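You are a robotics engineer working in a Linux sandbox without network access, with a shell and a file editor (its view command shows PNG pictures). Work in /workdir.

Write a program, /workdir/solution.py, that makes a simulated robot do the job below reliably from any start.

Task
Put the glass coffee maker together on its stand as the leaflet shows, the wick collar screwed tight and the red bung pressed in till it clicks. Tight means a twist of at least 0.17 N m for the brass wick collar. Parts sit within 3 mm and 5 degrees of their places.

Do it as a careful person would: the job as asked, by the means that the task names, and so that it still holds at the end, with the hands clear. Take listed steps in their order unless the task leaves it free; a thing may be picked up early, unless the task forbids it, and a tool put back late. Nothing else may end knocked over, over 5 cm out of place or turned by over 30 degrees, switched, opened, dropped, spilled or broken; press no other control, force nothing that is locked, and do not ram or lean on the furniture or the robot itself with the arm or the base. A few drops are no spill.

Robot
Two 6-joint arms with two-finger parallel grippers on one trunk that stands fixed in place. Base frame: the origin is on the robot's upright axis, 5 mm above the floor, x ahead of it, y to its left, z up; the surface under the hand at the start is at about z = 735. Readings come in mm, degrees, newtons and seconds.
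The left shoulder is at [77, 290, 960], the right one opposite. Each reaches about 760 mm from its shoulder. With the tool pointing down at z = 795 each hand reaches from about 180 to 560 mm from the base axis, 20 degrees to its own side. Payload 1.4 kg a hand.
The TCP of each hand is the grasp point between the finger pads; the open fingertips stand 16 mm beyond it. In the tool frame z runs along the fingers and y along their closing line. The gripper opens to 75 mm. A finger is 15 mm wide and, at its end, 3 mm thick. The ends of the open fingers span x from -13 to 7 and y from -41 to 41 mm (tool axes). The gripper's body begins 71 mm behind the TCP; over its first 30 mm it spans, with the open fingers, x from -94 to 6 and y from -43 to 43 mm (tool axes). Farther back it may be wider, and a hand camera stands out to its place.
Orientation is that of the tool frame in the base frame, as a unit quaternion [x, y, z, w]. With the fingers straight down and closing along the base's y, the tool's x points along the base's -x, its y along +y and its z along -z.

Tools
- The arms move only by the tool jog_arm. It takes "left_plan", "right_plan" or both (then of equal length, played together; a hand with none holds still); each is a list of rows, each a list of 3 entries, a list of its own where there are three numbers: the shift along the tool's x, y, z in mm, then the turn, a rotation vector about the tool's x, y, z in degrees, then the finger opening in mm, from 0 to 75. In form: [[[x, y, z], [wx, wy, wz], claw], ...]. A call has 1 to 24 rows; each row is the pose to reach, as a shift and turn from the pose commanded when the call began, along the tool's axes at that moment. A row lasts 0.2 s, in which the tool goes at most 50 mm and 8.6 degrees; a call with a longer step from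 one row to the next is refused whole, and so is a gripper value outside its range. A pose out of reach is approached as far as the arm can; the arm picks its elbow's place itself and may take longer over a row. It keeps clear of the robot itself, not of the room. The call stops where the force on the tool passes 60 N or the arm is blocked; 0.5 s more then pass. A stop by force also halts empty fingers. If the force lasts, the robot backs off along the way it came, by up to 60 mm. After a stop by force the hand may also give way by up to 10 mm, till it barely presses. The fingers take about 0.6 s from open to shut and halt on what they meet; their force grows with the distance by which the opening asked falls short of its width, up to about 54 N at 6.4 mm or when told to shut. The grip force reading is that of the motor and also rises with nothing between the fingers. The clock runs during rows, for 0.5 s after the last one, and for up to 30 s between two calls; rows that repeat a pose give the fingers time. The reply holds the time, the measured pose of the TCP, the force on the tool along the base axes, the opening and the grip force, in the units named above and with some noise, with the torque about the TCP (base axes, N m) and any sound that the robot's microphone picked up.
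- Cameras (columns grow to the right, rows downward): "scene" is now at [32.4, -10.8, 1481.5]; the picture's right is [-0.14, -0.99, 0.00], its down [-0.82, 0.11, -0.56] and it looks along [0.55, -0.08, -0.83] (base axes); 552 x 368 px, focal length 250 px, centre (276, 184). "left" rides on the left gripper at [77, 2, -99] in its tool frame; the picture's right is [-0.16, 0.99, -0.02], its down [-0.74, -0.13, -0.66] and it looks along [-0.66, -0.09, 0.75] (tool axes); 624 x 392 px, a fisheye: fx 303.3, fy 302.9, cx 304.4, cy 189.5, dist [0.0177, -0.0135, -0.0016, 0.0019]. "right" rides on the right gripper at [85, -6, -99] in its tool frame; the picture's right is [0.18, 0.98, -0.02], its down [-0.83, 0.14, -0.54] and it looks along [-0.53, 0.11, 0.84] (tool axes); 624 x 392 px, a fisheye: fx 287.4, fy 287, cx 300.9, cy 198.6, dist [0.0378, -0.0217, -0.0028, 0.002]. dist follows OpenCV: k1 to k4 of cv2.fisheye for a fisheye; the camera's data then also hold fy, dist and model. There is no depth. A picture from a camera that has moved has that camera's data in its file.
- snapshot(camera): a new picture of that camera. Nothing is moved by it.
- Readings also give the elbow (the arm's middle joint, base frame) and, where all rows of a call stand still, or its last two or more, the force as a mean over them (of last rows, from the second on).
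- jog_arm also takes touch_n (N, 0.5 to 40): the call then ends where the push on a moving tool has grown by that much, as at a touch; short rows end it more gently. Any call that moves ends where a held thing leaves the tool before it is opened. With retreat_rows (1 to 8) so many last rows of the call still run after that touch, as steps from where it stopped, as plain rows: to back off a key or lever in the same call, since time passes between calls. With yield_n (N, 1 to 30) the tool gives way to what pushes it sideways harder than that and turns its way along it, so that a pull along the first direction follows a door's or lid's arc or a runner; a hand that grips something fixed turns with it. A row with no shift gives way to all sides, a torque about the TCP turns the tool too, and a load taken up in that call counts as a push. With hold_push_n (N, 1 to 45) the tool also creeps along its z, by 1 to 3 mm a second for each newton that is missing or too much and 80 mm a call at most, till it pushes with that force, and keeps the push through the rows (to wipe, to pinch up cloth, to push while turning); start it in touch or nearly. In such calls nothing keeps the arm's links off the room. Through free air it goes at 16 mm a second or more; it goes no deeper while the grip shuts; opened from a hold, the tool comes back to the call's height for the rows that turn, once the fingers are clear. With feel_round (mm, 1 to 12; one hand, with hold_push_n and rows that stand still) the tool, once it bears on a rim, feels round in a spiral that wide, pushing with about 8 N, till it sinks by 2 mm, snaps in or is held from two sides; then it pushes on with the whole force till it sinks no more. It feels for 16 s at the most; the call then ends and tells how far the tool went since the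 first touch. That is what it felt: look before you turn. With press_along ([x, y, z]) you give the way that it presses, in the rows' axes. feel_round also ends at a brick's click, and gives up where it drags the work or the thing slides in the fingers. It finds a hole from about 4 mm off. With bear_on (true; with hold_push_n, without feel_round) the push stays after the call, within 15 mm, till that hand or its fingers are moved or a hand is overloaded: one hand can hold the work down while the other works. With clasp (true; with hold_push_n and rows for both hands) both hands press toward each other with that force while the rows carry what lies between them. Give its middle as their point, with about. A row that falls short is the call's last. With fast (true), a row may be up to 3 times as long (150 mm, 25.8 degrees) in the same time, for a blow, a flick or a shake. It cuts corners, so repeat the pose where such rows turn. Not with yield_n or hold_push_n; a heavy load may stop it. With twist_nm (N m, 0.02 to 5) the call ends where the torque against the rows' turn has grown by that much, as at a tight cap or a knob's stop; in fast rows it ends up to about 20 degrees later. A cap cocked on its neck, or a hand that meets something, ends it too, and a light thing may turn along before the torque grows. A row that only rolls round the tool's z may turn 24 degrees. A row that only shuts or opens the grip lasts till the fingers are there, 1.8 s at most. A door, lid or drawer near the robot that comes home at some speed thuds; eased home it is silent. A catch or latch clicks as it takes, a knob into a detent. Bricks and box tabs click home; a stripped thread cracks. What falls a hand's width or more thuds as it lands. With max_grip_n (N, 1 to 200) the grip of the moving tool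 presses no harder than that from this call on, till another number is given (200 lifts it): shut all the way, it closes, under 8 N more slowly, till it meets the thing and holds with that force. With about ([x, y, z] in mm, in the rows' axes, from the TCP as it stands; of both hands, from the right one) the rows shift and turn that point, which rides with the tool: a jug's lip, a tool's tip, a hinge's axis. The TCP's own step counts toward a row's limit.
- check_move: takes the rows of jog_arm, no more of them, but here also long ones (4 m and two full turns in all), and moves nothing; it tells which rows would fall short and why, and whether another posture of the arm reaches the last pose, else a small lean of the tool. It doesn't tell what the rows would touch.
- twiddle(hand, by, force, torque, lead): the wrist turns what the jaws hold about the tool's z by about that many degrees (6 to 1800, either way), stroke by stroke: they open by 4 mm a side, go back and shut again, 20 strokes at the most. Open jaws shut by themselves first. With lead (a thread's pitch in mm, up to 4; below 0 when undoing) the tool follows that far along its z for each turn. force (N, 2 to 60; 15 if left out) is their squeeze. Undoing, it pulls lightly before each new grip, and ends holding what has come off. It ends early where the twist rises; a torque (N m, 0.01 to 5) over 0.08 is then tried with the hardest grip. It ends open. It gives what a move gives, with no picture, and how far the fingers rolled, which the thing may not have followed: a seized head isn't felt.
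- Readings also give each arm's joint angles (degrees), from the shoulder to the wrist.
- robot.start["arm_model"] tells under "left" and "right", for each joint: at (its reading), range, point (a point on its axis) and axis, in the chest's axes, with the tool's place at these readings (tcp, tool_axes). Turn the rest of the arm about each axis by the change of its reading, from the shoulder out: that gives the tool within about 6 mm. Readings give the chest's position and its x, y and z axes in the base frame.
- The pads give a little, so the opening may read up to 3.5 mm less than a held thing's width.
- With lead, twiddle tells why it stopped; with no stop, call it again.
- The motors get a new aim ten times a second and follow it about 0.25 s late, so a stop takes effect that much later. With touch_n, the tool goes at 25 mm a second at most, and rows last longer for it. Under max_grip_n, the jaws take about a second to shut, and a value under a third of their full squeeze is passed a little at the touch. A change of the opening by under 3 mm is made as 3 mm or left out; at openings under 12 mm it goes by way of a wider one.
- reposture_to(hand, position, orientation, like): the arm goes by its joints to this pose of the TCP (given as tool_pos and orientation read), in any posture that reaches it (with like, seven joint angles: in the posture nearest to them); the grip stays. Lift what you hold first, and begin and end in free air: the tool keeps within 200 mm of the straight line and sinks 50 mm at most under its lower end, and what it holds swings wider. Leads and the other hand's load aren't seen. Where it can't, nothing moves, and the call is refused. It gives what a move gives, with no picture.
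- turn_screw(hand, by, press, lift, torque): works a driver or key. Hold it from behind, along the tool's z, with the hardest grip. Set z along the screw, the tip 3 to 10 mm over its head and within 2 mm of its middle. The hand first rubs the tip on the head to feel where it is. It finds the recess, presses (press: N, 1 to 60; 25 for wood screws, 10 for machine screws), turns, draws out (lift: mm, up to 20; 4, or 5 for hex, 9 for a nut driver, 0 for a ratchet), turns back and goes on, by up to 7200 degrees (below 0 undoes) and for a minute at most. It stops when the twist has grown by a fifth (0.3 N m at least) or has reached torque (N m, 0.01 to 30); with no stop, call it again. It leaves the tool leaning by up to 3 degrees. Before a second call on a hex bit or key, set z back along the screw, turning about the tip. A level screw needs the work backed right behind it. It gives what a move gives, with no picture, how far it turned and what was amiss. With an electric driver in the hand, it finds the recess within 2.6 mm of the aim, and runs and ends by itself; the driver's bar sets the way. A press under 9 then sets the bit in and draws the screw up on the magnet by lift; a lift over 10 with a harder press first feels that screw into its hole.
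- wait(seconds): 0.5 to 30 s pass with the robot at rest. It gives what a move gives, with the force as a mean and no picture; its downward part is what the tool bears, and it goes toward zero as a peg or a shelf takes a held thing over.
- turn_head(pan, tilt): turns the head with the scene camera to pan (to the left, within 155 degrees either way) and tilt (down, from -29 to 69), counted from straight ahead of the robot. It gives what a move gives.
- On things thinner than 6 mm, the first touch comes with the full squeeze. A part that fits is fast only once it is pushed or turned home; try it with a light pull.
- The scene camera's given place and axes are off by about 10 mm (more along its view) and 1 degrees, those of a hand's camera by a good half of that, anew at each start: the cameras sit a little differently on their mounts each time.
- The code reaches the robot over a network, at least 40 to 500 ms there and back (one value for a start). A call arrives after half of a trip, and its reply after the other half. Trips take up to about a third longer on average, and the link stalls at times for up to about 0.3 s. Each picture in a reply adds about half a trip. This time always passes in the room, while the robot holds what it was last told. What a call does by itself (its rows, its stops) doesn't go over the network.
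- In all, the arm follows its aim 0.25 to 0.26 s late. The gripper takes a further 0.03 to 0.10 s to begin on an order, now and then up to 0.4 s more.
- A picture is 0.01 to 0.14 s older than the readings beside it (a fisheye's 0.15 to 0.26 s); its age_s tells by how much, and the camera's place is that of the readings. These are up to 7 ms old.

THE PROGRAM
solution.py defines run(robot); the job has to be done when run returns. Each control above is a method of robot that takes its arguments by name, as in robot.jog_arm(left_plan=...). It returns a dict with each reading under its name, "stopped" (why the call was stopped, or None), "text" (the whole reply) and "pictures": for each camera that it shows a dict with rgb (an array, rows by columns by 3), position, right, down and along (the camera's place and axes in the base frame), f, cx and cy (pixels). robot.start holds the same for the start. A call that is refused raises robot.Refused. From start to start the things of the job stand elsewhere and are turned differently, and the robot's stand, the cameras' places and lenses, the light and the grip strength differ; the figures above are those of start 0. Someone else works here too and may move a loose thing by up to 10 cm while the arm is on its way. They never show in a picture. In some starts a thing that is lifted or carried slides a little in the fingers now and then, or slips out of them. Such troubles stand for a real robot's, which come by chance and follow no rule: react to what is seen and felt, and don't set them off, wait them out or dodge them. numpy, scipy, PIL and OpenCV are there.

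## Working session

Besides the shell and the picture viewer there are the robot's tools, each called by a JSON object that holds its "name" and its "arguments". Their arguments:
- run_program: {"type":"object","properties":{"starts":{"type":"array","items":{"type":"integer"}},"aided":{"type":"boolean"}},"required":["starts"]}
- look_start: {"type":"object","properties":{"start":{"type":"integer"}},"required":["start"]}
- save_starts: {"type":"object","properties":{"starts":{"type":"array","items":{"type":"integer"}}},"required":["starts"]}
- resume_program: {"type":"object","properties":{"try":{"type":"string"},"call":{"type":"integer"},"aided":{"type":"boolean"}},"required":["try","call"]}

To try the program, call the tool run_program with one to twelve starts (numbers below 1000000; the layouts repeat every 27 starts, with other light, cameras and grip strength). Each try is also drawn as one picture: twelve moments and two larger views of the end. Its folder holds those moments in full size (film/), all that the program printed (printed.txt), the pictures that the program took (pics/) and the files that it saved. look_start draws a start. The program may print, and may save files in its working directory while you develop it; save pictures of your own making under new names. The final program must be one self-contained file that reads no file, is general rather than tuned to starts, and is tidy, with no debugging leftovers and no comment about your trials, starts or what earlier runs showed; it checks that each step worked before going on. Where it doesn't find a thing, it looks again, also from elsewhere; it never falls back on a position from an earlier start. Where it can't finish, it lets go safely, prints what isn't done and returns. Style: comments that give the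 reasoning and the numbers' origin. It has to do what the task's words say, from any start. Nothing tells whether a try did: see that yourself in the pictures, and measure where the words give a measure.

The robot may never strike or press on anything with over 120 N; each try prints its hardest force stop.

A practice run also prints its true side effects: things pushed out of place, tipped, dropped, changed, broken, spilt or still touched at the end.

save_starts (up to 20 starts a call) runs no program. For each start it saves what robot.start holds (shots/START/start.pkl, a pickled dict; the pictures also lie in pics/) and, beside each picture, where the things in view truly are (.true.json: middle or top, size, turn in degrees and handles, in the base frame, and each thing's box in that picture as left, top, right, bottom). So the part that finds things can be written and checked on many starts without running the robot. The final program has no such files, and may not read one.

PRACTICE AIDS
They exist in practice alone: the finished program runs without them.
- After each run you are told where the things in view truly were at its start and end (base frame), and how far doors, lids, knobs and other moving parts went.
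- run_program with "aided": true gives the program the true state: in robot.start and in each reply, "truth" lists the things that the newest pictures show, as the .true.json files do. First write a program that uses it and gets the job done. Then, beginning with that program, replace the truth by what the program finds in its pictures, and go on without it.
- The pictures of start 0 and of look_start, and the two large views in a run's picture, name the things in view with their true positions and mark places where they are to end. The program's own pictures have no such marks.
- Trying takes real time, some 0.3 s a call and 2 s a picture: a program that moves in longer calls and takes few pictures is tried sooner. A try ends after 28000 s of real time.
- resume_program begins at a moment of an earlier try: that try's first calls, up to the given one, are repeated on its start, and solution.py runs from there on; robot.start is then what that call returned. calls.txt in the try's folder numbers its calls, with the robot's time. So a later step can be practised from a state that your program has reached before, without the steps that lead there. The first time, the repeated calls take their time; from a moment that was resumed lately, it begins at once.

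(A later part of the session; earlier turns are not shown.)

{"name": "run_program", "arguments": {"starts": [0,2,3,5,8,9,10,11,12,13,28,31], "aided": true}}

```text
start 0: the program ran to its end; ended at 1316 s after 633 calls; force stops 0; side effects: none; picture: runs/033_start0/film.png
truly, at the start (base frame, mm): coffee maker stand middle [521.0, -139.0, 780.0], turned -68.0 degrees; copper spirit burner middle [402.0, -326.0, 754.0], turned -110.0 degrees; glass globe middle [481.0, 211.0, 798.0], turned -94.0 degrees; glass funnel middle [585.0, -363.0, 846.0], turned -88.0 degrees; blue filter rod middle [582.0, -273.0, 801.0], turned -88.0 degrees; black funnel lid middle [390.0, 116.0, 753.0], turned -119.0 degrees; brass wick collar middle [497.0, 34.0, 746.0], turned -81.0 degrees; red rubber bung middle [396.0, 20.0, 749.0], turned -116.0 degrees
truly, at the end (base frame, mm): coffee maker stand middle [521.0, -139.0, 780.0], turned -68.0 degrees; copper spirit burner middle [534.0, -136.0, 768.0], turned -143.0 degrees; glass globe middle [533.0, -135.0, 874.0], turned -122.0 degrees; glass funnel middle [533.0, -136.0, 944.0], turned -62.0 degrees; blue filter rod middle [533.0, -136.0, 984.0], turned -62.0 degrees; black funnel lid middle [532.0, -137.0, 1051.0], turned -151.0 degrees; brass wick collar middle [534.0, -136.0, 790.0], turned -157.0 degrees; red rubber bung middle [533.0, -135.0, 935.0], turned -138.0 degrees

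start 2: the program ran to its end; ended at 997 s after 564 calls; force stops 0; side effects: none; picture: runs/033_start2/film.png
truly, at the start (base frame, mm): coffee maker stand middle [530.0, -102.0, 778.0], turned -57.0 degrees; copper spirit burner middle [343.0, 43.0, 752.0], turned -69.0 degrees; glass globe middle [620.0, 128.0, 795.0], turned -130.0 degrees; glass funnel middle [497.0, -387.0, 844.0], turned -97.0 degrees; blue filter rod middle [508.0, -298.0, 799.0], turned -97.0 degrees; black funnel lid middle [401.0, -305.0, 750.0], turned -112.0 degrees; brass wick collar middle [402.0, 63.0, 744.0], turned -136.0 degrees; red rubber bung middle [438.0, 100.0, 746.0], turned -95.0 degrees
truly, at the end (base frame, mm): coffee maker stand middle [530.0, -102.0, 778.0], turned -57.0 degrees; copper spirit burner middle [541.0, -95.0, 766.0], turned -132.0 degrees; glass globe middle [541.0, -95.0, 871.0], turned -144.0 degrees; glass funnel middle [541.0, -95.0, 942.0], turned -59.0 degrees; blue filter rod middle [541.0, -95.0, 982.0], turned -72.0 degrees; black funnel lid middle [542.0, -96.0, 1048.0], turned -101.0 degrees; brass wick collar middle [541.0, -95.0, 788.0], turned 92.0 degrees; red rubber bung middle [541.0, -95.0, 932.0], turned -119.0 degrees
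Setting the globe into the ring: the left hand has met something

start 3: the program ran to its end; ended at 1044 s after 600 calls; force stops 0; side effects: none; picture: runs/033_start3/film.png
truly, at the start (base frame, mm): coffee maker stand middle [489.0, 18.0, 785.0], turned -107.0 degrees; copper spirit burner middle [321.0, 94.0, 759.0], turned -100.0 degrees; glass globe middle [563.0, 266.0, 802.0], turned -130.0 degrees; glass funnel middle [552.0, -293.0, 851.0], turned -85.0 degrees; blue filter rod middle [545.0, -203.0, 806.0], turned -85.0 degrees; black funnel lid middle [328.0, -240.0, 757.0], turned -125.0 degrees; brass wick collar middle [506.0, 160.0, 751.0], turned -77.0 degrees; red rubber bung middle [426.0, 219.0, 753.0], turned -104.0 degrees; leaflet middle [773.0, 162.0, 872.0], turned -83.0 degrees
truly, at the end (base frame, mm): coffee maker stand middle [489.0, 18.0, 785.0], turned -107.0 degrees; copper spirit burner middle [501.0, 13.0, 773.0], turned -166.0 degrees; glass globe middle [502.0, 14.0, 878.0], turned -161.0 degrees; glass funnel middle [501.0, 13.0, 949.0], turned -42.0 degrees; blue filter rod middle [501.0, 13.0, 988.0], turned -72.0 degrees; black funnel lid middle [502.0, 14.0, 1055.0], turned -94.0 degrees; brass wick collar middle [501.0, 13.0, 795.0], turned -148.0 degrees; red rubber bung middle [502.0, 14.0, 939.0], turned -126.0 degrees
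Screwing the wick collar tight: the lamp slipped out of the left hand

start 5: the program ran to its end; ended at 1172 s after 707 calls; force stops 0; side effects: none; picture: runs/033_start5/film.png
truly, at the start (base frame, mm): coffee maker stand middle [481.0, -97.0, 777.0], turned -100.0 degrees; copper spirit burner middle [474.0, 51.0, 751.0], turned -88.0 degrees; glass globe middle [563.0, 192.0, 795.0], turned -85.0 degrees; glass funnel middle [538.0, -348.0, 843.0], turned -92.0 degrees; blue filter rod middle [541.0, -258.0, 798.0], turned -92.0 degrees; black funnel lid middle [352.0, -208.0, 750.0], turned -114.0 degrees; brass wick collar middle [395.0, 153.0, 743.0], turned -114.0 degrees; red rubber bung middle [463.0, 165.0, 746.0], turned -101.0 degrees
truly, at the end (base frame, mm): coffee maker stand middle [481.0, -97.0, 777.0], turned -100.0 degrees; copper spirit burner middle [493.0, -98.0, 765.0], turned 78.0 degrees; glass globe middle [493.0, -99.0, 871.0], turned -115.0 degrees; glass funnel middle [493.0, -99.0, 941.0], turned -49.0 degrees; blue filter rod middle [493.0, -99.0, 981.0], turned -79.0 degrees; black funnel lid middle [494.0, -99.0, 1048.0], turned -136.0 degrees; brass wick collar middle [493.0, -98.0, 787.0], turned 58.0 degrees; red rubber bung middle [493.0, -99.0, 932.0], turned -123.0 degrees

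start 8: the program ran to its end; ended at 1306 s after 641 calls; force stops 0; side effects: none; picture: runs/033_start8/film.png
truly, at the start (base frame, mm): coffee maker stand middle [488.0, -115.0, 780.0], turned -54.0 degrees; copper spirit burner middle [431.0, 90.0, 754.0], turned -92.0 degrees; glass globe middle [597.0, 179.0, 798.0], turned -124.0 degrees; glass funnel middle [489.0, -369.0, 846.0], turned -95.0 degrees; blue filter rod middle [498.0, -279.0, 801.0], turned -95.0 degrees; black funnel lid middle [377.0, -334.0, 753.0], turned -106.0 degrees; brass wick collar middle [502.0, 147.0, 746.0], turned -144.0 degrees; red rubber bung middle [378.0, 186.0, 749.0], turned -92.0 degrees
truly, at the end (base frame, mm): coffee maker stand middle [488.0, -115.0, 780.0], turned -54.0 degrees; copper spirit burner middle [499.0, -108.0, 768.0], turned 111.0 degrees; glass globe middle [498.0, -107.0, 874.0], turned -153.0 degrees; glass funnel middle [499.0, -108.0, 945.0], turned -62.0 degrees; blue filter rod middle [498.0, -108.0, 984.0], turned -73.0 degrees; black funnel lid middle [499.0, -107.0, 1051.0], turned -106.0 degrees; brass wick collar middle [499.0, -108.0, 791.0], turned 98.0 degrees; red rubber bung middle [498.0, -107.0, 935.0], turned -125.0 degrees
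Screwing the wick collar tight: the lamp slipped out of the left hand

start 9: the program ran to its end; ended at 1292 s after 688 calls; force stops 0; side effects: none; picture: runs/033_start9/film.png
truly, at the start (base frame, mm): coffee maker stand middle [491.0, 20.0, 783.0], turned -105.0 degrees; copper spirit burner middle [344.0, 127.0, 757.0], turned -74.0 degrees; glass globe middle [453.0, 251.0, 800.0], turned -52.0 degrees; glass funnel middle [564.0, -293.0, 849.0], turned -86.0 degrees; blue filter rod middle [558.0, -203.0, 804.0], turned -86.0 degrees; black funnel lid middle [457.0, -199.0, 755.0], turned -103.0 degrees; brass wick collar middle [525.0, 160.0, 749.0], turned -111.0 degrees; red rubber bung middle [276.0, 246.0, 751.0], turned -104.0 degrees; leaflet middle [758.0, 215.0, 870.0], turned -88.0 degrees
truly, at the end (base frame, mm): coffee maker stand middle [491.0, 20.0, 783.0], turned -105.0 degrees; copper spirit burner middle [503.0, 16.0, 771.0], turned -134.0 degrees; glass globe middle [502.0, 17.0, 876.0], turned -77.0 degrees; glass funnel middle [502.0, 17.0, 947.0], turned -47.0 degrees; blue filter rod middle [502.0, 17.0, 987.0], turned -62.0 degrees; black funnel lid middle [502.0, 17.0, 1053.0], turned -84.0 degrees; brass wick collar middle [503.0, 16.0, 793.0], turned 129.0 degrees; red rubber bung middle [502.0, 17.0, 937.0], turned -157.0 degrees
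Setting the globe into the ring: the globe does not sit right
Pressing the bung in: out of the left arm's reach

start 10: the program ran to its end; ended at 1196 s after 671 calls; force stops 0; side effects: none; picture: runs/033_start10/film.png
truly, at the start (base frame, mm): coffee maker stand middle [485.0, -12.0, 775.0], turned -109.0 degrees; copper spirit burner middle [380.0, 303.0, 749.0], turned -62.0 degrees; glass globe middle [514.0, 297.0, 793.0], turned -120.0 degrees; glass funnel middle [575.0, -279.0, 841.0], turned -87.0 degrees; blue filter rod middle [570.0, -189.0, 796.0], turned -87.0 degrees; black funnel lid middle [375.0, 183.0, 748.0], turned -62.0 degrees; brass wick collar middle [553.0, 224.0, 741.0], turned -57.0 degrees; red rubber bung middle [439.0, -236.0, 744.0], turned -59.0 degrees; leaflet middle [713.0, 252.0, 863.0], turned -82.0 degrees
truly, at the end (base frame, mm): coffee maker stand middle [485.0, -12.0, 775.0], turned -109.0 degrees; copper spirit burner middle [496.0, -17.0, 763.0], turned -168.0 degrees; glass globe middle [497.0, -15.0, 869.0], turned -156.0 degrees; glass funnel middle [496.0, -16.0, 939.0], turned -49.0 degrees; blue filter rod middle [496.0, -16.0, 979.0], turned -109.0 degrees; black funnel lid middle [496.0, -15.0, 1046.0], turned -86.0 degrees; brass wick collar middle [496.0, -17.0, 785.0], turned 132.0 degrees; red rubber bung middle [497.0, -15.0, 930.0], turned -36.0 degrees
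Putting the filter rod into the funnel: the rod sticks in the funnel

start 11: the program ran to its end; ended at 1073 s after 562 calls; force stops 0; side effects: none; picture: runs/033_start11/film.png
truly, at the start (base frame, mm): coffee maker stand middle [492.0, 55.0, 781.0], turned -80.0 degrees; copper spirit burner middle [429.0, 154.0, 755.0], turned -60.0 degrees; glass globe middle [527.0, 275.0, 799.0], turned -101.0 degrees; glass funnel middle [575.0, -273.0, 847.0], turned -84.0 degrees; blue filter rod middle [566.0, -184.0, 802.0], turned -84.0 degrees; black funnel lid middle [365.0, -148.0, 754.0], turned -121.0 degrees; brass wick collar middle [530.0, 176.0, 747.0], turned -108.0 degrees; red rubber bung middle [328.0, 192.0, 750.0], turned -67.0 degrees; leaflet middle [713.0, 292.0, 869.0], turned -90.0 degrees
truly, at the end (base frame, mm): coffee maker stand middle [492.0, 55.0, 781.0], turned -80.0 degrees; copper spirit burner middle [500.0, 263.0, 762.0], turned 6.0 degrees; glass globe middle [524.0, 346.0, 799.0], turned -100.0 degrees; glass funnel middle [575.0, -273.0, 847.0], turned -84.0 degrees; blue filter rod middle [566.0, -184.0, 802.0], turned -84.0 degrees; black funnel lid middle [365.0, -148.0, 754.0], turned -121.0 degrees; brass wick collar middle [497.0, 286.0, 762.0], turned 6.0 degrees; red rubber bung middle [328.0, 192.0, 750.0], turned -67.0 degrees
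Screwing the wick collar tight: the lamp slipped out of the left hand
Screwing the wick collar tight: the lamp slipped out of the left hand
Screwing the wick collar tight: cannot find the lamp again
Screwing the wick collar tight: cannot find the lamp again
Screwing the wick collar tight: cannot find the lamp again

start 12: the program ran to its end; ended at 1131 s after 604 calls; force stops 0; side effects: none; picture: runs/033_start12/film.png
truly, at the start (base frame, mm): coffee maker stand middle [503.0, -31.0, 781.0], turned -106.0 degrees; copper spirit burner middle [437.0, 88.0, 755.0], turned -93.0 degrees; glass globe middle [459.0, 324.0, 798.0], turned -81.0 degrees; glass funnel middle [558.0, -294.0, 847.0], turned -88.0 degrees; blue filter rod middle [554.0, -205.0, 802.0], turned -88.0 degrees; black funnel lid middle [439.0, -254.0, 753.0], turned -134.0 degrees; brass wick collar middle [515.0, 125.0, 747.0], turned -82.0 degrees; red rubber bung middle [302.0, 139.0, 749.0], turned -50.0 degrees; leaflet middle [712.0, 276.0, 868.0], turned -98.0 degrees
truly, at the end (base frame, mm): coffee maker stand middle [504.0, -33.0, 781.0], turned -106.0 degrees; copper spirit burner middle [515.0, -35.0, 769.0], turned 135.0 degrees; glass globe middle [515.0, -35.0, 874.0], turned -110.0 degrees; glass funnel middle [515.0, -36.0, 945.0], turned -53.0 degrees; blue filter rod middle [515.0, -36.0, 984.0], turned -83.0 degrees; black funnel lid middle [514.0, -37.0, 1051.0], turned -111.0 degrees; brass wick collar middle [515.0, -35.0, 791.0], turned -178.0 degrees; red rubber bung middle [515.0, -35.0, 935.0], turned -75.0 degrees

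start 13: the program ran to its end; ended at 1144 s after 614 calls; force stops 0; side effects: none; picture: runs/033_start13/film.png
truly, at the start (base frame, mm): coffee maker stand middle [466.0, 102.0, 783.0], turned -97.0 degrees; copper spirit burner middle [316.0, 161.0, 757.0], turned -72.0 degrees; glass globe middle [488.0, 371.0, 800.0], turned -108.0 degrees; glass funnel middle [558.0, -239.0, 849.0], turned -83.0 degrees; blue filter rod middle [547.0, -150.0, 804.0], turned -83.0 degrees; black funnel lid middle [449.0, -227.0, 755.0], turned -101.0 degrees; brass wick collar middle [359.0, 314.0, 749.0], turned -41.0 degrees; red rubber bung middle [501.0, 243.0, 751.0], turned -55.0 degrees; leaflet middle [760.0, 356.0, 871.0], turned -83.0 degrees
truly, at the end (base frame, mm): coffee maker stand middle [466.0, 102.0, 783.0], turned -97.0 degrees; copper spirit burner middle [478.0, 99.0, 771.0], turned -155.0 degrees; glass globe middle [478.0, 101.0, 876.0], turned -143.0 degrees; glass funnel middle [477.0, 101.0, 947.0], turned -46.0 degrees; blue filter rod middle [477.0, 101.0, 987.0], turned -56.0 degrees; black funnel lid middle [478.0, 102.0, 1054.0], turned -74.0 degrees; brass wick collar middle [478.0, 99.0, 793.0], turned -171.0 degrees; red rubber bung middle [478.0, 101.0, 938.0], turned -71.0 degrees

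start 28: the program ran to its end; ended at 3435 s after 1451 calls; force stops 0; side effects: none; picture: runs/033_start28/film.png
truly, at the start (base frame, mm): coffee maker stand middle [501.0, -148.0, 783.0], turned -115.0 degrees; copper spirit burner middle [388.0, 40.0, 757.0], turned -111.0 degrees; glass globe middle [562.0, 204.0, 800.0], turned -55.0 degrees; glass funnel middle [561.0, -427.0, 849.0], turned -97.0 degrees; blue filter rod middle [571.0, -337.0, 804.0], turned -97.0 degrees; black funnel lid middle [360.0, -328.0, 755.0], turned -87.0 degrees; brass wick collar middle [464.0, 143.0, 749.0], turned -80.0 degrees; red rubber bung middle [602.0, -64.0, 751.0], turned -120.0 degrees
truly, at the end (base frame, mm): coffee maker stand middle [501.0, -148.0, 783.0], turned -115.0 degrees; copper spirit burner middle [513.0, -153.0, 771.0], turned -130.0 degrees; glass globe middle [512.0, -154.0, 876.0], turned -90.0 degrees; glass funnel middle [560.0, -427.0, 849.0], turned -94.0 degrees; blue filter rod middle [571.0, -337.0, 804.0], turned -97.0 degrees; black funnel lid middle [360.0, -328.0, 755.0], turned -87.0 degrees; brass wick collar middle [513.0, -153.0, 793.0], turned -102.0 degrees; red rubber bung middle [606.0, -76.0, 751.0], turned -110.0 degrees
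Setting the bung into the globe: cannot get hold of the bung
Setting the bung into the globe: cannot get hold of the bung
Setting the bung into the globe: cannot get hold of the bung
Setting the bung into the globe: cannot get hold of the bung
Setting the bung into the globe: cannot get hold of the bung

start 31: the program ran to its end; ended at 882 s after 492 calls; force stops 0; side effects: balloon funnel is still touched; picture: runs/033_start31/film.png
truly, at the start (base frame, mm): coffee maker stand middle [480.0, -8.0, 780.0], turned -58.0 degrees; copper spirit burner middle [454.0, 107.0, 754.0], turned -67.0 degrees; glass globe middle [517.0, 309.0, 798.0], turned -75.0 degrees; glass funnel middle [562.0, -292.0, 846.0], turned -88.0 degrees; blue filter rod middle [560.0, -202.0, 801.0], turned -88.0 degrees; black funnel lid middle [452.0, -258.0, 753.0], turned -101.0 degrees; brass wick collar middle [358.0, 131.0, 746.0], turned -67.0 degrees; red rubber bung middle [529.0, 179.0, 749.0], turned -65.0 degrees
truly, at the end (base frame, mm): coffee maker stand middle [480.0, -8.0, 780.0], turned -58.0 degrees; copper spirit burner middle [491.0, 0.0, 768.0], turned 107.0 degrees; glass globe middle [491.0, -1.0, 874.0], turned -111.0 degrees; glass funnel middle [416.0, -397.0, 1009.0], turned -84.0 degrees; blue filter rod middle [560.0, -202.0, 801.0], turned -88.0 degrees; black funnel lid middle [452.0, -258.0, 753.0], turned -101.0 degrees; brass wick collar middle [491.0, 0.0, 790.0], turned 96.0 degrees; red rubber bung middle [491.0, -1.0, 935.0], turned -86.0 degrees
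Putting the funnel through the bung: the right arm did not get through
Putting the funnel through the bung: the right arm did not get through
Putting the funnel through the bung: the right arm did not get through
Putting the funnel through the bung: the right arm did not get through
Putting the funnel through the bung: the right arm did not get through
clear: no room to put the funnel down
clear: the right arm did not get through
clear: the right arm did not get through
clear: the right arm did not get through
clear: the right arm did not get through
```

```bash
cd /workdir && ls && wc -l src/*.py && ls runs | tail -20 && ls runs/033_start11
```

```text
__pycache__
dev
pics
runs
shots
solution.py
src
src_old
src_v1
src_v2
src_v3
start0
v
   137 src/10_geometry.py
   105 src/20_arm.py
   137 src/25_view.py
   131 src/30_calib.py
    78 src/40_shapes.py
    72 src/45_parts.py
   109 src/50_fit.py
    55 src/55_search.py
    78 src/60_world.py
   298 src/70_rig.py
   329 src/80_sight.py
   324 src/85_handle.py
   381 src/90_job.py
     9 src/95_run.py
  2243 total
031_start1
031_start2
031_start3
031_start4
031_start5
031_start6
031_start7
032_start0
033_start0
033_start10
033_start11
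033_start12
033_start13
033_start2
033_start28
033_start3
033_start31
033_start5
033_start8
033_start9
calls.txt
dbg.txt
film
film.png
keep.pkl
pics
printed.txt
solution.py
state_step0.pkl
state_trouble1.pkl
state_trouble2.pkl
```

```bash
cd /workdir && cat src/90_job.py src/95_run.py
```

```text
# ------------------------------------------------------------------- the job

COLLAR_FOOT = 30.5     # above the burner's, when it is screwed down
STROKE = 106.0         # the wrist rolls 118 degrees either way
THREAD = 1150.0        # the collar seats after three turns
TABLE_PRESS = 22.0     # N; the table then holds the burner with 0.1 N m, twice what the thread runs with
TIGHT = 0.35           # N m; 0.17 are asked, and the reading is good to about 0.06
BUNG_PRESS = 53.0      # N; a push fit may take 42, friction costs a few, and the robot stops at 60
TRIES = 5
FINGERTIP = np.array([0.0, 0.0, 14.2])


class Job:
    """The leaflet's steps."""

    def __init__(self, robot):
        self.world = World()
        self.rig = Rig(robot, self.world)
        self.sight = Sight(self.rig)
        self.handler = Handler(self.rig, self.sight)

    # ---- the wick collar

    def can_screw(self, hand, spot, spare=0):
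        """Whether the hand, pointing down, can roll all the way round a burner at this spot."""
        rig, radial = self.rig, bearing(spot - self.rig.models[hand].base)
        for yaw in np.linspace(-STROKE, STROKE, 9):
            joints = rig.solve(hand, Berth(spot).tool(nominal_grip("lamp", 0), radial + yaw), slack=4 + spare / 3)
            if joints is None or rig.clearance(hand, joints, HOLDS["lamp"].opening, ("burner", "collar", "lamp", "table")) < 14 + spare:
                return False
        return 275 + spare < np.linalg.norm((spot - rig.models[hand].base)[:2]) < 425 - spare

    def workplace(self, name):
        """Have the burner stand where a hand can screw it; returns that hand."""
        handler, places = self.handler, self.world.places
        collar = self.rig.held(handler.holder("collar")) if handler.holder("collar") else places.get("collar", places.get(name))
        hands = sorted(HANDS, key=lambda hand: -SIDE[hand] * collar[1, 3])
        for _ in range(4):
            self.sight.step_back()
            if name in places and self.can_screw(hands[0], places[name][:3, 3]):
                return hands[0]
            for hand in list(self.rig.loads):
                if self.rig.loads[hand][0] != name:
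                    self.lay_aside(hand)
            spots = handler.free_spots(name, np.array([380, 200 * SIDE[hands[0]], 0]))
            spot = next((spot for spot in spots if self.can_screw(hands[0], spot, spare=10)), None)
            if spot is None:
                hands.reverse()
            else:
                handler.put(handler.fetch(name, flat_berth(spot)), spot)
        raise Trouble("no room to screw the collar on")

    def start_collar(self):
        hand = self.workplace("burner")
        self.handler.fetch("collar", self.handler.seat_berth("collar", hands=(hand,), pitches=(0,)))
        if not self.can_screw(hand, self.world.places["burner"][:3, 3]):
            raise Trouble("something was moved into the way")
        self.handler.insert(hand)
        self.run_down(hand, THREAD)

    def roll(self, hand, berth, grip, yaw, pace, press=0.0):
        """Roll the hand about the collar to a yaw (from the arm's own direction)."""
        rig, radial = self.rig, bearing(berth.position - self.rig.models[hand].base)
        start = wrap(hand_yaw(rig.tool(hand)) - radial)
        yaws = radial + np.linspace(start, yaw, int(abs(yaw - start) / 8) + 2)[1:]
        if not rig.follow(hand, [berth.tool(grip, yaw) for yaw in yaws], pace, -press * UP, (0, 0, HOLDS["collar"].depth)):
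            raise Trouble("the hand was stopped while it turned the collar")
        return start - yaw

    def run_down(self, hand, angle):
        """Turn the held collar down its thread, pressing so that the table holds the burner."""
        rig, world, handler = self.rig, self.world, self.handler
        while True:
            berth, grip = Berth(rig.held(hand)[:3, 3]), rig.loads[hand][1]
            for press in (TABLE_PRESS / 2, TABLE_PRESS):
                rig.follow(hand, [berth.tool(grip, hand_yaw(rig.tool(hand)))], 15, -press * UP, (0, 0, HOLDS["collar"].depth))
            angle -= self.roll(hand, berth, grip, -STROKE, 28, TABLE_PRESS)
            self.roll(hand, berth, grip, -STROKE, 15)
            del rig.loads[hand]
            rig.grip(hand, HOLDS["lamp"].opening)
            # From here on the two count as one; the collar is at most 4.5 mm higher than that shape has it.
            world.places.pop("burner", None)
            world.loose.discard("burner")
            world.places["lamp"] = pose(np.r_[berth.position[:2], world.table])
            world.loose.add("lamp")
            berth, grip = Berth(world.places["lamp"][:3, 3] + 2 * UP), nominal_grip("lamp", 0)
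            yaw = STROKE if angle > 0 else 0
            self.roll(hand, berth, grip, yaw, 36)
            rig.adapt(hand)
            if not handler.close_on(hand, "lamp", grip, hand_yaw(rig.tool(hand)), backs=(2,)):
                raise Trouble("lost the collar while turning it")
            if angle <= 0:
                return

    def meeting(self, hand):
        """Where this hand can hold the lamp in the air by its collar while the other takes its body
        from the side: the berth, this hand's yaw, and the other's grip and yaw."""
        rig, other, best = self.rig, OTHER[hand], (-np.inf,)
        R = hand_axes(0, 90)
        side_grip = inverse(pose(11 * UP - 6 * R[:, 2], R))
        for x, y, height in product((340, 370, 400), (90, 130, 170, 210), (150, 175, 200)):
            berth = Berth(np.array([x, y * SIDE[hand], self.world.table + height]))
            across = bearing(berth.position - rig.models[other].base)
            T = berth.tool(side_grip, across)
            postures = [(other, rig.solve(other, T)), (other, rig.solve(other, backed(T, 70)))]
            postures += [(hand, rig.solve(hand, berth.tool(rig.loads[hand][1], across + yaw))) for yaw in self.air_stroke(hand)]
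            if all(joints is not None for _, joints in postures):
                room, safe = (min(rig.clearance(arm, joints, touching=HANDS, wary=wary) for arm, joints in postures) for wary in (False, True))
                score = min(room, 30) + np.clip(safe, 0, 10) + min(*(rig.models[arm].slack(joints) for arm, joints in postures), 12) - height / 50
                best = max(best, (score, berth, across), key=lambda option: option[0]) if room > 12 else best
        if len(best) == 1:
            raise Trouble("no room for both hands at the burner")
        return best[1], best[2], side_grip

    @staticmethod
    def air_stroke(hand):
        """First and last yaw, from that of the other hand, between which the grippers clear each other."""
        return (10, -60) if hand == "left" else (60, -10)

    def twist(self, hand):
        """The torque about the vertical on the hand, as a mean of several readings."""
        return np.mean([self.rig.call("wait", seconds=0.5)[hand + "_wrist_torque"][2] for _ in range(4)])

    def lift_lamp(self):
        """Lift the burner by its collar with a hand that points down; returns that hand."""
        rig, world, handler = self.rig, self.world, self.handler
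        hand = handler.holder("lamp")
        if hand is None or lean(rig.loads[hand][1]) < 172:
            hand = self.workplace("lamp")
            handler.fetch("lamp", Berth(world.places["lamp"][:3, 3], 35, hands=(hand,), pitches=(0,)))
        self.sight.rest(OTHER[hand])
        self.sight.rise(hand, world.table + 85)
        view, held = rig.look(hand), rig.held(hand)
        lifted, left = (self.sight.fit("burner", T, [2, 2, 2, 0, 0, 0], [view]) for T in (held, pose([*held[:2, 3], world.table])))
        if is_good(left) and left.share > lifted.share:
            rig.loads[hand] = "collar", rig.loads[hand][1] @ pose(COLLAR_FOOT * UP)
            world.places["burner"] = left.T
            world.loose.add("burner")
            raise Trouble("the collar has not caught its thread")
        self.sight.measure_grip(hand)
        return hand

    def take_body(self, hand, side_grip, across):
        """Shut this hand on the body of the burner that hangs from the other."""
        rig, lamp = self.rig, self.rig.held(OTHER[hand])
        for back in (30, 0):
            fit = self.sight.fit("lamp", lamp, [3, 3, 3, 1, 1, 0], [rig.look(hand)])
            if not is_good(fit):
                raise Trouble("the second hand cannot see the burner")
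            lamp = fit.T
            rig.settle(hand, backed(Berth(lamp[:3, 3]).tool(side_grip, across), back), 1.5 + back / 10)
        if abs(rig.grip(hand, 0, max_grip_n=40) - HOLDS["burner"].width) > 4:
            raise Trouble("the second hand missed the burner")

    def wrench(self, hand, first, last):
        """Turn the collar in small steps, stroke after stroke, till the twist that is felt says tight."""
        rig, load = self.rig, self.rig.loads[hand]
        berth, grip = Berth(rig.held(hand)[:3, 3]), load[1]
        for _ in range(int(THREAD / (first - last)) + 2):
            yaw, felt = first, 0.0
            while yaw > last:
                # Against a hard stop the two wrists' springs build up 0.09 N m a degree.
                yaw -= 4 if felt < TIGHT / 2 else 1.5
                rig.follow(hand, [berth.tool(grip, yaw)], 12)
                felt = rig.reply[hand + "_wrist_torque"][2]
                if felt > TIGHT - 0.05 and self.twist(hand) > TIGHT:
                    rig.follow(hand, [berth.tool(grip, hand_yaw(rig.tool(hand)) + 2)], 10)
                    return
            del rig.loads[hand]
            rig.grip(hand, HOLDS["lamp"].opening)
            rig.move(hand, berth.tool(grip, first), pace=30)
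            rig.settle(hand, berth.tool(grip, first), 2)
            rig.loads[hand] = load
            rig.grip(hand, 0)
        raise Trouble("the collar does not get tight")

    def screw_collar(self):
        rig = self.rig
        if "lamp" not in self.world.places and not self.handler.holder("lamp"):
            self.start_collar()
        hand = self.lift_lamp()
        berth, across, side_grip = self.meeting(hand)
        other, grip, (first, last) = OTHER[hand], rig.loads[hand][1], across + np.array(self.air_stroke(hand))
        rig.travel(hand, rig.solve(hand, berth.tool(grip, first)))
        if not self.sight.review(hand, berth.position - 130 * UP):    # the other hand's camera hangs that low
            raise Trouble("something was moved")
        rig.grip(other, OPEN)
        rig.travel(other, rig.solve(other, backed(berth.tool(side_grip, across), 70)))
        try:
            self.take_body(other, side_grip, across)
            self.wrench(hand, first, last)
        finally:
            rig.grip(other, OPEN)
            rig.move(other, backed(rig.tool(other), 70))

    # ---- the burner

    def guide(self, distance):
        """A point of the guide's middle line on the plate, so far before the ring's middle."""
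        return apply(self.world.places["stand"], [-distance, 0, Stand.PLATE_TOP])

    def place_lamp(self):
        """Stand the lamp in the mouth of the guide: nearer than 50 mm the fingers would meet the ring."""
        rig, handler = self.rig, self.handler
        hand = handler.fetch("lamp", flat_berth(self.guide(52), pitches=(50, 56)))
        yaw = handler.bring(hand, flat_berth(self.guide(52)))
        if not (self.sight.review(hand, self.guide(52), but="stand") and self.sight.confirm("stand", [rig.look(hand)])):
            raise Trouble("something was moved")
        handler.set_down(hand, flat_berth(self.guide(52)), yaw)
        self.world.loose.discard("stand")

    def pusher(self, R, distance):
        """The tool's pose with these axes whose shut fingertips touch a lamp so far before its place."""
        lamp, ahead = self.guide(distance), self.world.places["stand"][:3, 0]
        T = pose(lamp - 26 * ahead + 13 * UP - R @ FINGERTIP, R)
        for _ in range(3):
            T = shifted(T, SHAPES["lamp"].distance(apply(T, gripper_points(0)) - lamp).min() * ahead)
        return T

    def push_stance(self, distance):
        """The hand and axes for the push. Only a gripper turned on its side fits between table and ring."""
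        rig, options = self.rig, []
        for hand, yaw, pitch, roll in product(HANDS, range(-45, 46, 15), (48, 56), (-90, -70, 70, 90)):
            R = hand_axes(bearing(self.world.places["stand"][:3, 0]) + yaw, pitch) @ turn([0, 0, roll])
            first, last = self.pusher(R, distance + 8), self.pusher(R, -2)
            natural = rig.solve(hand, first @ pose(axes=turn([0, 0, -roll])), slack=-8)
            postures = [None if natural is None else rig.solve(hand, first, natural + [0, 0, 0, 0, 0, -roll])]
            for T in (last, backed(first, 50)):
                postures.append(None if postures[-1] is None else rig.solve(hand, T, postures[0]))
            if postures[-1] is not None:
                room = min(rig.clearance(hand, joints, 0, ("lamp",)) for joints in postures)
                score = 2 * min(room, 9) + min(*map(rig.models[hand].slack, postures), 12) - abs(yaw) / 6
                options += [(score, hand, R, postures[-1])] * (room > 4)
        if not options:
            raise Trouble("no hand can push the burner in")
        return max(options, key=lambda option: option[0])[1:]

    def slide_lamp(self):
        rig, world, handler = self.rig, self.world, self.handler

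        def distance():
            return -apply(inverse(world.places["stand"]), world.places["lamp"][:3, 3])[0]

        if "lamp" in world.loose or handler.holder("lamp"):
            self.place_lamp()
        self.sight.step_back()
        hand, R, posture = self.push_stance(distance())
        rig.grip(hand, 0, max_grip_n=20)
        rig.travel(hand, posture)
        if not self.sight.review(hand, self.guide(110)):
            raise Trouble("something was moved")
        view = rig.look(hand)
        if not (self.sight.confirm("stand", [view]) and self.sight.confirm("lamp", [view])):
            raise Trouble("cannot see the burner on the stand")
        first = self.pusher(R, distance() + 8)
        rig.settle(hand, first)
        rig.move(hand, self.pusher(R, -2), pace=2.5, free=False)
        # The burner slides with about half a newton; three times that is still too little to move the stand.
        rig.follow(hand, [self.pusher(R, 0)], 2.5, 1.5 * world.places["stand"][:3, 0], FINGERTIP)
        rig.move(hand, self.pusher(R, 30), pace=6)
        rig.move(hand, backed(rig.tool(hand), 30), pace=8)
        if not handler.is_home("lamp", hand):
            raise Trouble("the burner is not under the ring")

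    # ---- the glassware

    def assemble(self, name):
        handler = self.handler
        hand = handler.fetch(name, handler.seat_berth(name))
        handler.insert(hand)
        handler.release(hand)
        if name != "bung" and not handler.is_home(name, hand):
            raise Trouble(f"the {name} does not sit right")

    def press_bung(self):
        """Press on the bung's top with both fingertips, harder and harder, till it snaps in."""
        rig, world = self.rig, self.world
        self.sight.step_back()
        world.places["bung"] = pose(self.handler.home("bung"))
        top, tip = apply(world.places["bung"], SHAPES["bung"].height * UP), FINGERTIP + [5.5, 0, 0]
        hand = min(HANDS, key=lambda hand: np.linalg.norm(top - rig.models[hand].base))
        # The steeper the hand, the less the push bends its soft wrist.
        steepest = (hand_axes(bearing(top - rig.models[hand].base), pitch) for pitch in range(10, 50, 3))
        R = next((R for R in steepest if rig.solve(hand, pose(top + 25 * UP - R @ tip, R)) is not None), None)
        if R is None:
            raise Trouble("the bung is out of reach")
        rig.grip(hand, 27)    # the tips then stand midway between the bung's hole and its edge
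        rig.travel(hand, rig.solve(hand, pose(top + 25 * UP - R @ tip, R)))
        if not self.sight.confirm("bung", [rig.look(hand)]):
            raise Trouble("cannot see the bung in the globe's neck")
        T = pose(apply(world.places["bung"], SHAPES["bung"].height * UP) - R @ tip, R)
        rig.settle(hand, shifted(T, 4 * UP))
        rig.move(hand, shifted(T, -2 * UP), pace=2, free=False)
        T, model = rig.tool(hand), rig.models[hand]
        for force in np.arange(BUNG_PRESS % 4 + 4, BUNG_PRESS + 1, 4):
            # An aim that is 200 mm ahead of the tool counts as a blocked arm, except in a held push.
            aim, options = model.chain(rig.aim[hand])[0], {}
            if apart(aim, model.chain(rig.motors[hand])[0])[0] > 150:
                options = dict(hold_push_n=float(min(force, 45)), press_along=(-aim[2, :3]).tolist())
                rig.aim_unsure[hand] = True
            if not rig.follow(hand, [T], 14, -force * UP, tip, **options) or "snap" in rig.heard:
                break
        rig.follow(hand, [T], 20)
        for height in (10, 25, 25):
            rig.move(hand, shifted(T, height * UP), pace=6, free=rig.tool(hand)[2, 3] > T[2, 3] + 3)
        if "snap" not in rig.heard:
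            raise Trouble("the bung has not clicked")
        if not self.handler.is_home("bung", hand):
            raise Trouble("the bung does not sit right")

    # ---- the whole

    def lay_aside(self, hand):
        """Put the held part down safely: back into the rack, or onto a free spot of the table."""
        rig, handler, (name, grip) = self.rig, self.handler, self.rig.loads[hand]
        if name in self.world.slots:
            berth = handler.source(name, self.world.slots[name])
            yaw = handler.bring(hand, berth)
            grip = rig.loads[hand][1]
            rig.settle(hand, berth.tool(grip, yaw, berth.rise - 12), 0.8, grip[:3, 3])
            rig.ease(hand, berth.tool(grip, yaw, berth.rise - 28), rows=12)
            rig.move(hand, berth.tool(grip, yaw), pace=3.5, free=False)
            handler.release(hand)
        else:
            spots = handler.free_spots(name, rig.held(hand)[:3, 3])
            spot = next((spot for spot in spots if handler.stance(hand, name, grip, flat_berth(spot))[1] is not None), None)
            if spot is None:
                raise Trouble(f"no room to put the {name} down")
            handler.put(hand, spot)

    def recover(self, trouble):
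        """Get back to a state from which a step can be tried again."""
        rig, world = self.rig, self.world
        for hand in HANDS:
            if hand not in rig.loads and rig.opening[hand] == 0 and rig.width(hand) > 3:
                rig.relax(hand)
                rig.grip(hand, min(rig.width(hand) + 20, OPEN))
            rig.back_off(hand)
        if isinstance(trouble, Dropped):
            name = trouble.name
            if world.in_rack(name):
                world.places[name] = world.slots[name]
            else:
                world.places[name] = pose([*world.places[name][:2, 3], world.table])
                world.loose.add(name)
        self.sight.refresh()

    def attempt(self, text, step):
        """Do a step, with some more tries if it goes wrong. False if it cannot be done."""
        trouble = None
        for _ in range(TRIES):
            try:
                if trouble:
                    self.recover(trouble)
                step()
                return True
            except (Trouble, self.rig.robot.Refused) as error:
                trouble = error
                print(f"{text}: {error}")
        return False

    def withdraw(self):
        for hand in HANDS:
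            if hand in self.rig.loads:
                self.lay_aside(hand)
            if hand in self.rig.loads:
                raise Trouble("something was moved")
        self.sight.step_back()

    def steps(self):
        return [("Finding the parts", self.sight.survey),
                ("Screwing the wick collar tight", self.screw_collar),
                ("Sliding the burner under the ring", self.slide_lamp),
                ("Setting the globe into the ring", lambda: self.assemble("globe")),
                ("Setting the bung into the globe", lambda: self.assemble("bung")),
                ("Pressing the bung in", self.press_bung),
                ("Putting the funnel through the bung", lambda: self.assemble("funnel")),
                ("Putting the filter rod into the funnel", lambda: self.assemble("rod")),
                ("Putting the lid on", lambda: self.assemble("lid"))]


def run(robot):
    job = Job(robot)
    steps = job.steps()
    while steps and job.attempt(*steps[0]):
        steps.pop(0)
    job.attempt("Clearing the hands", job.withdraw)
    print("Not done: " + "; ".join(text for text, _ in steps) + "." if steps else "The coffee maker is put together.")
```

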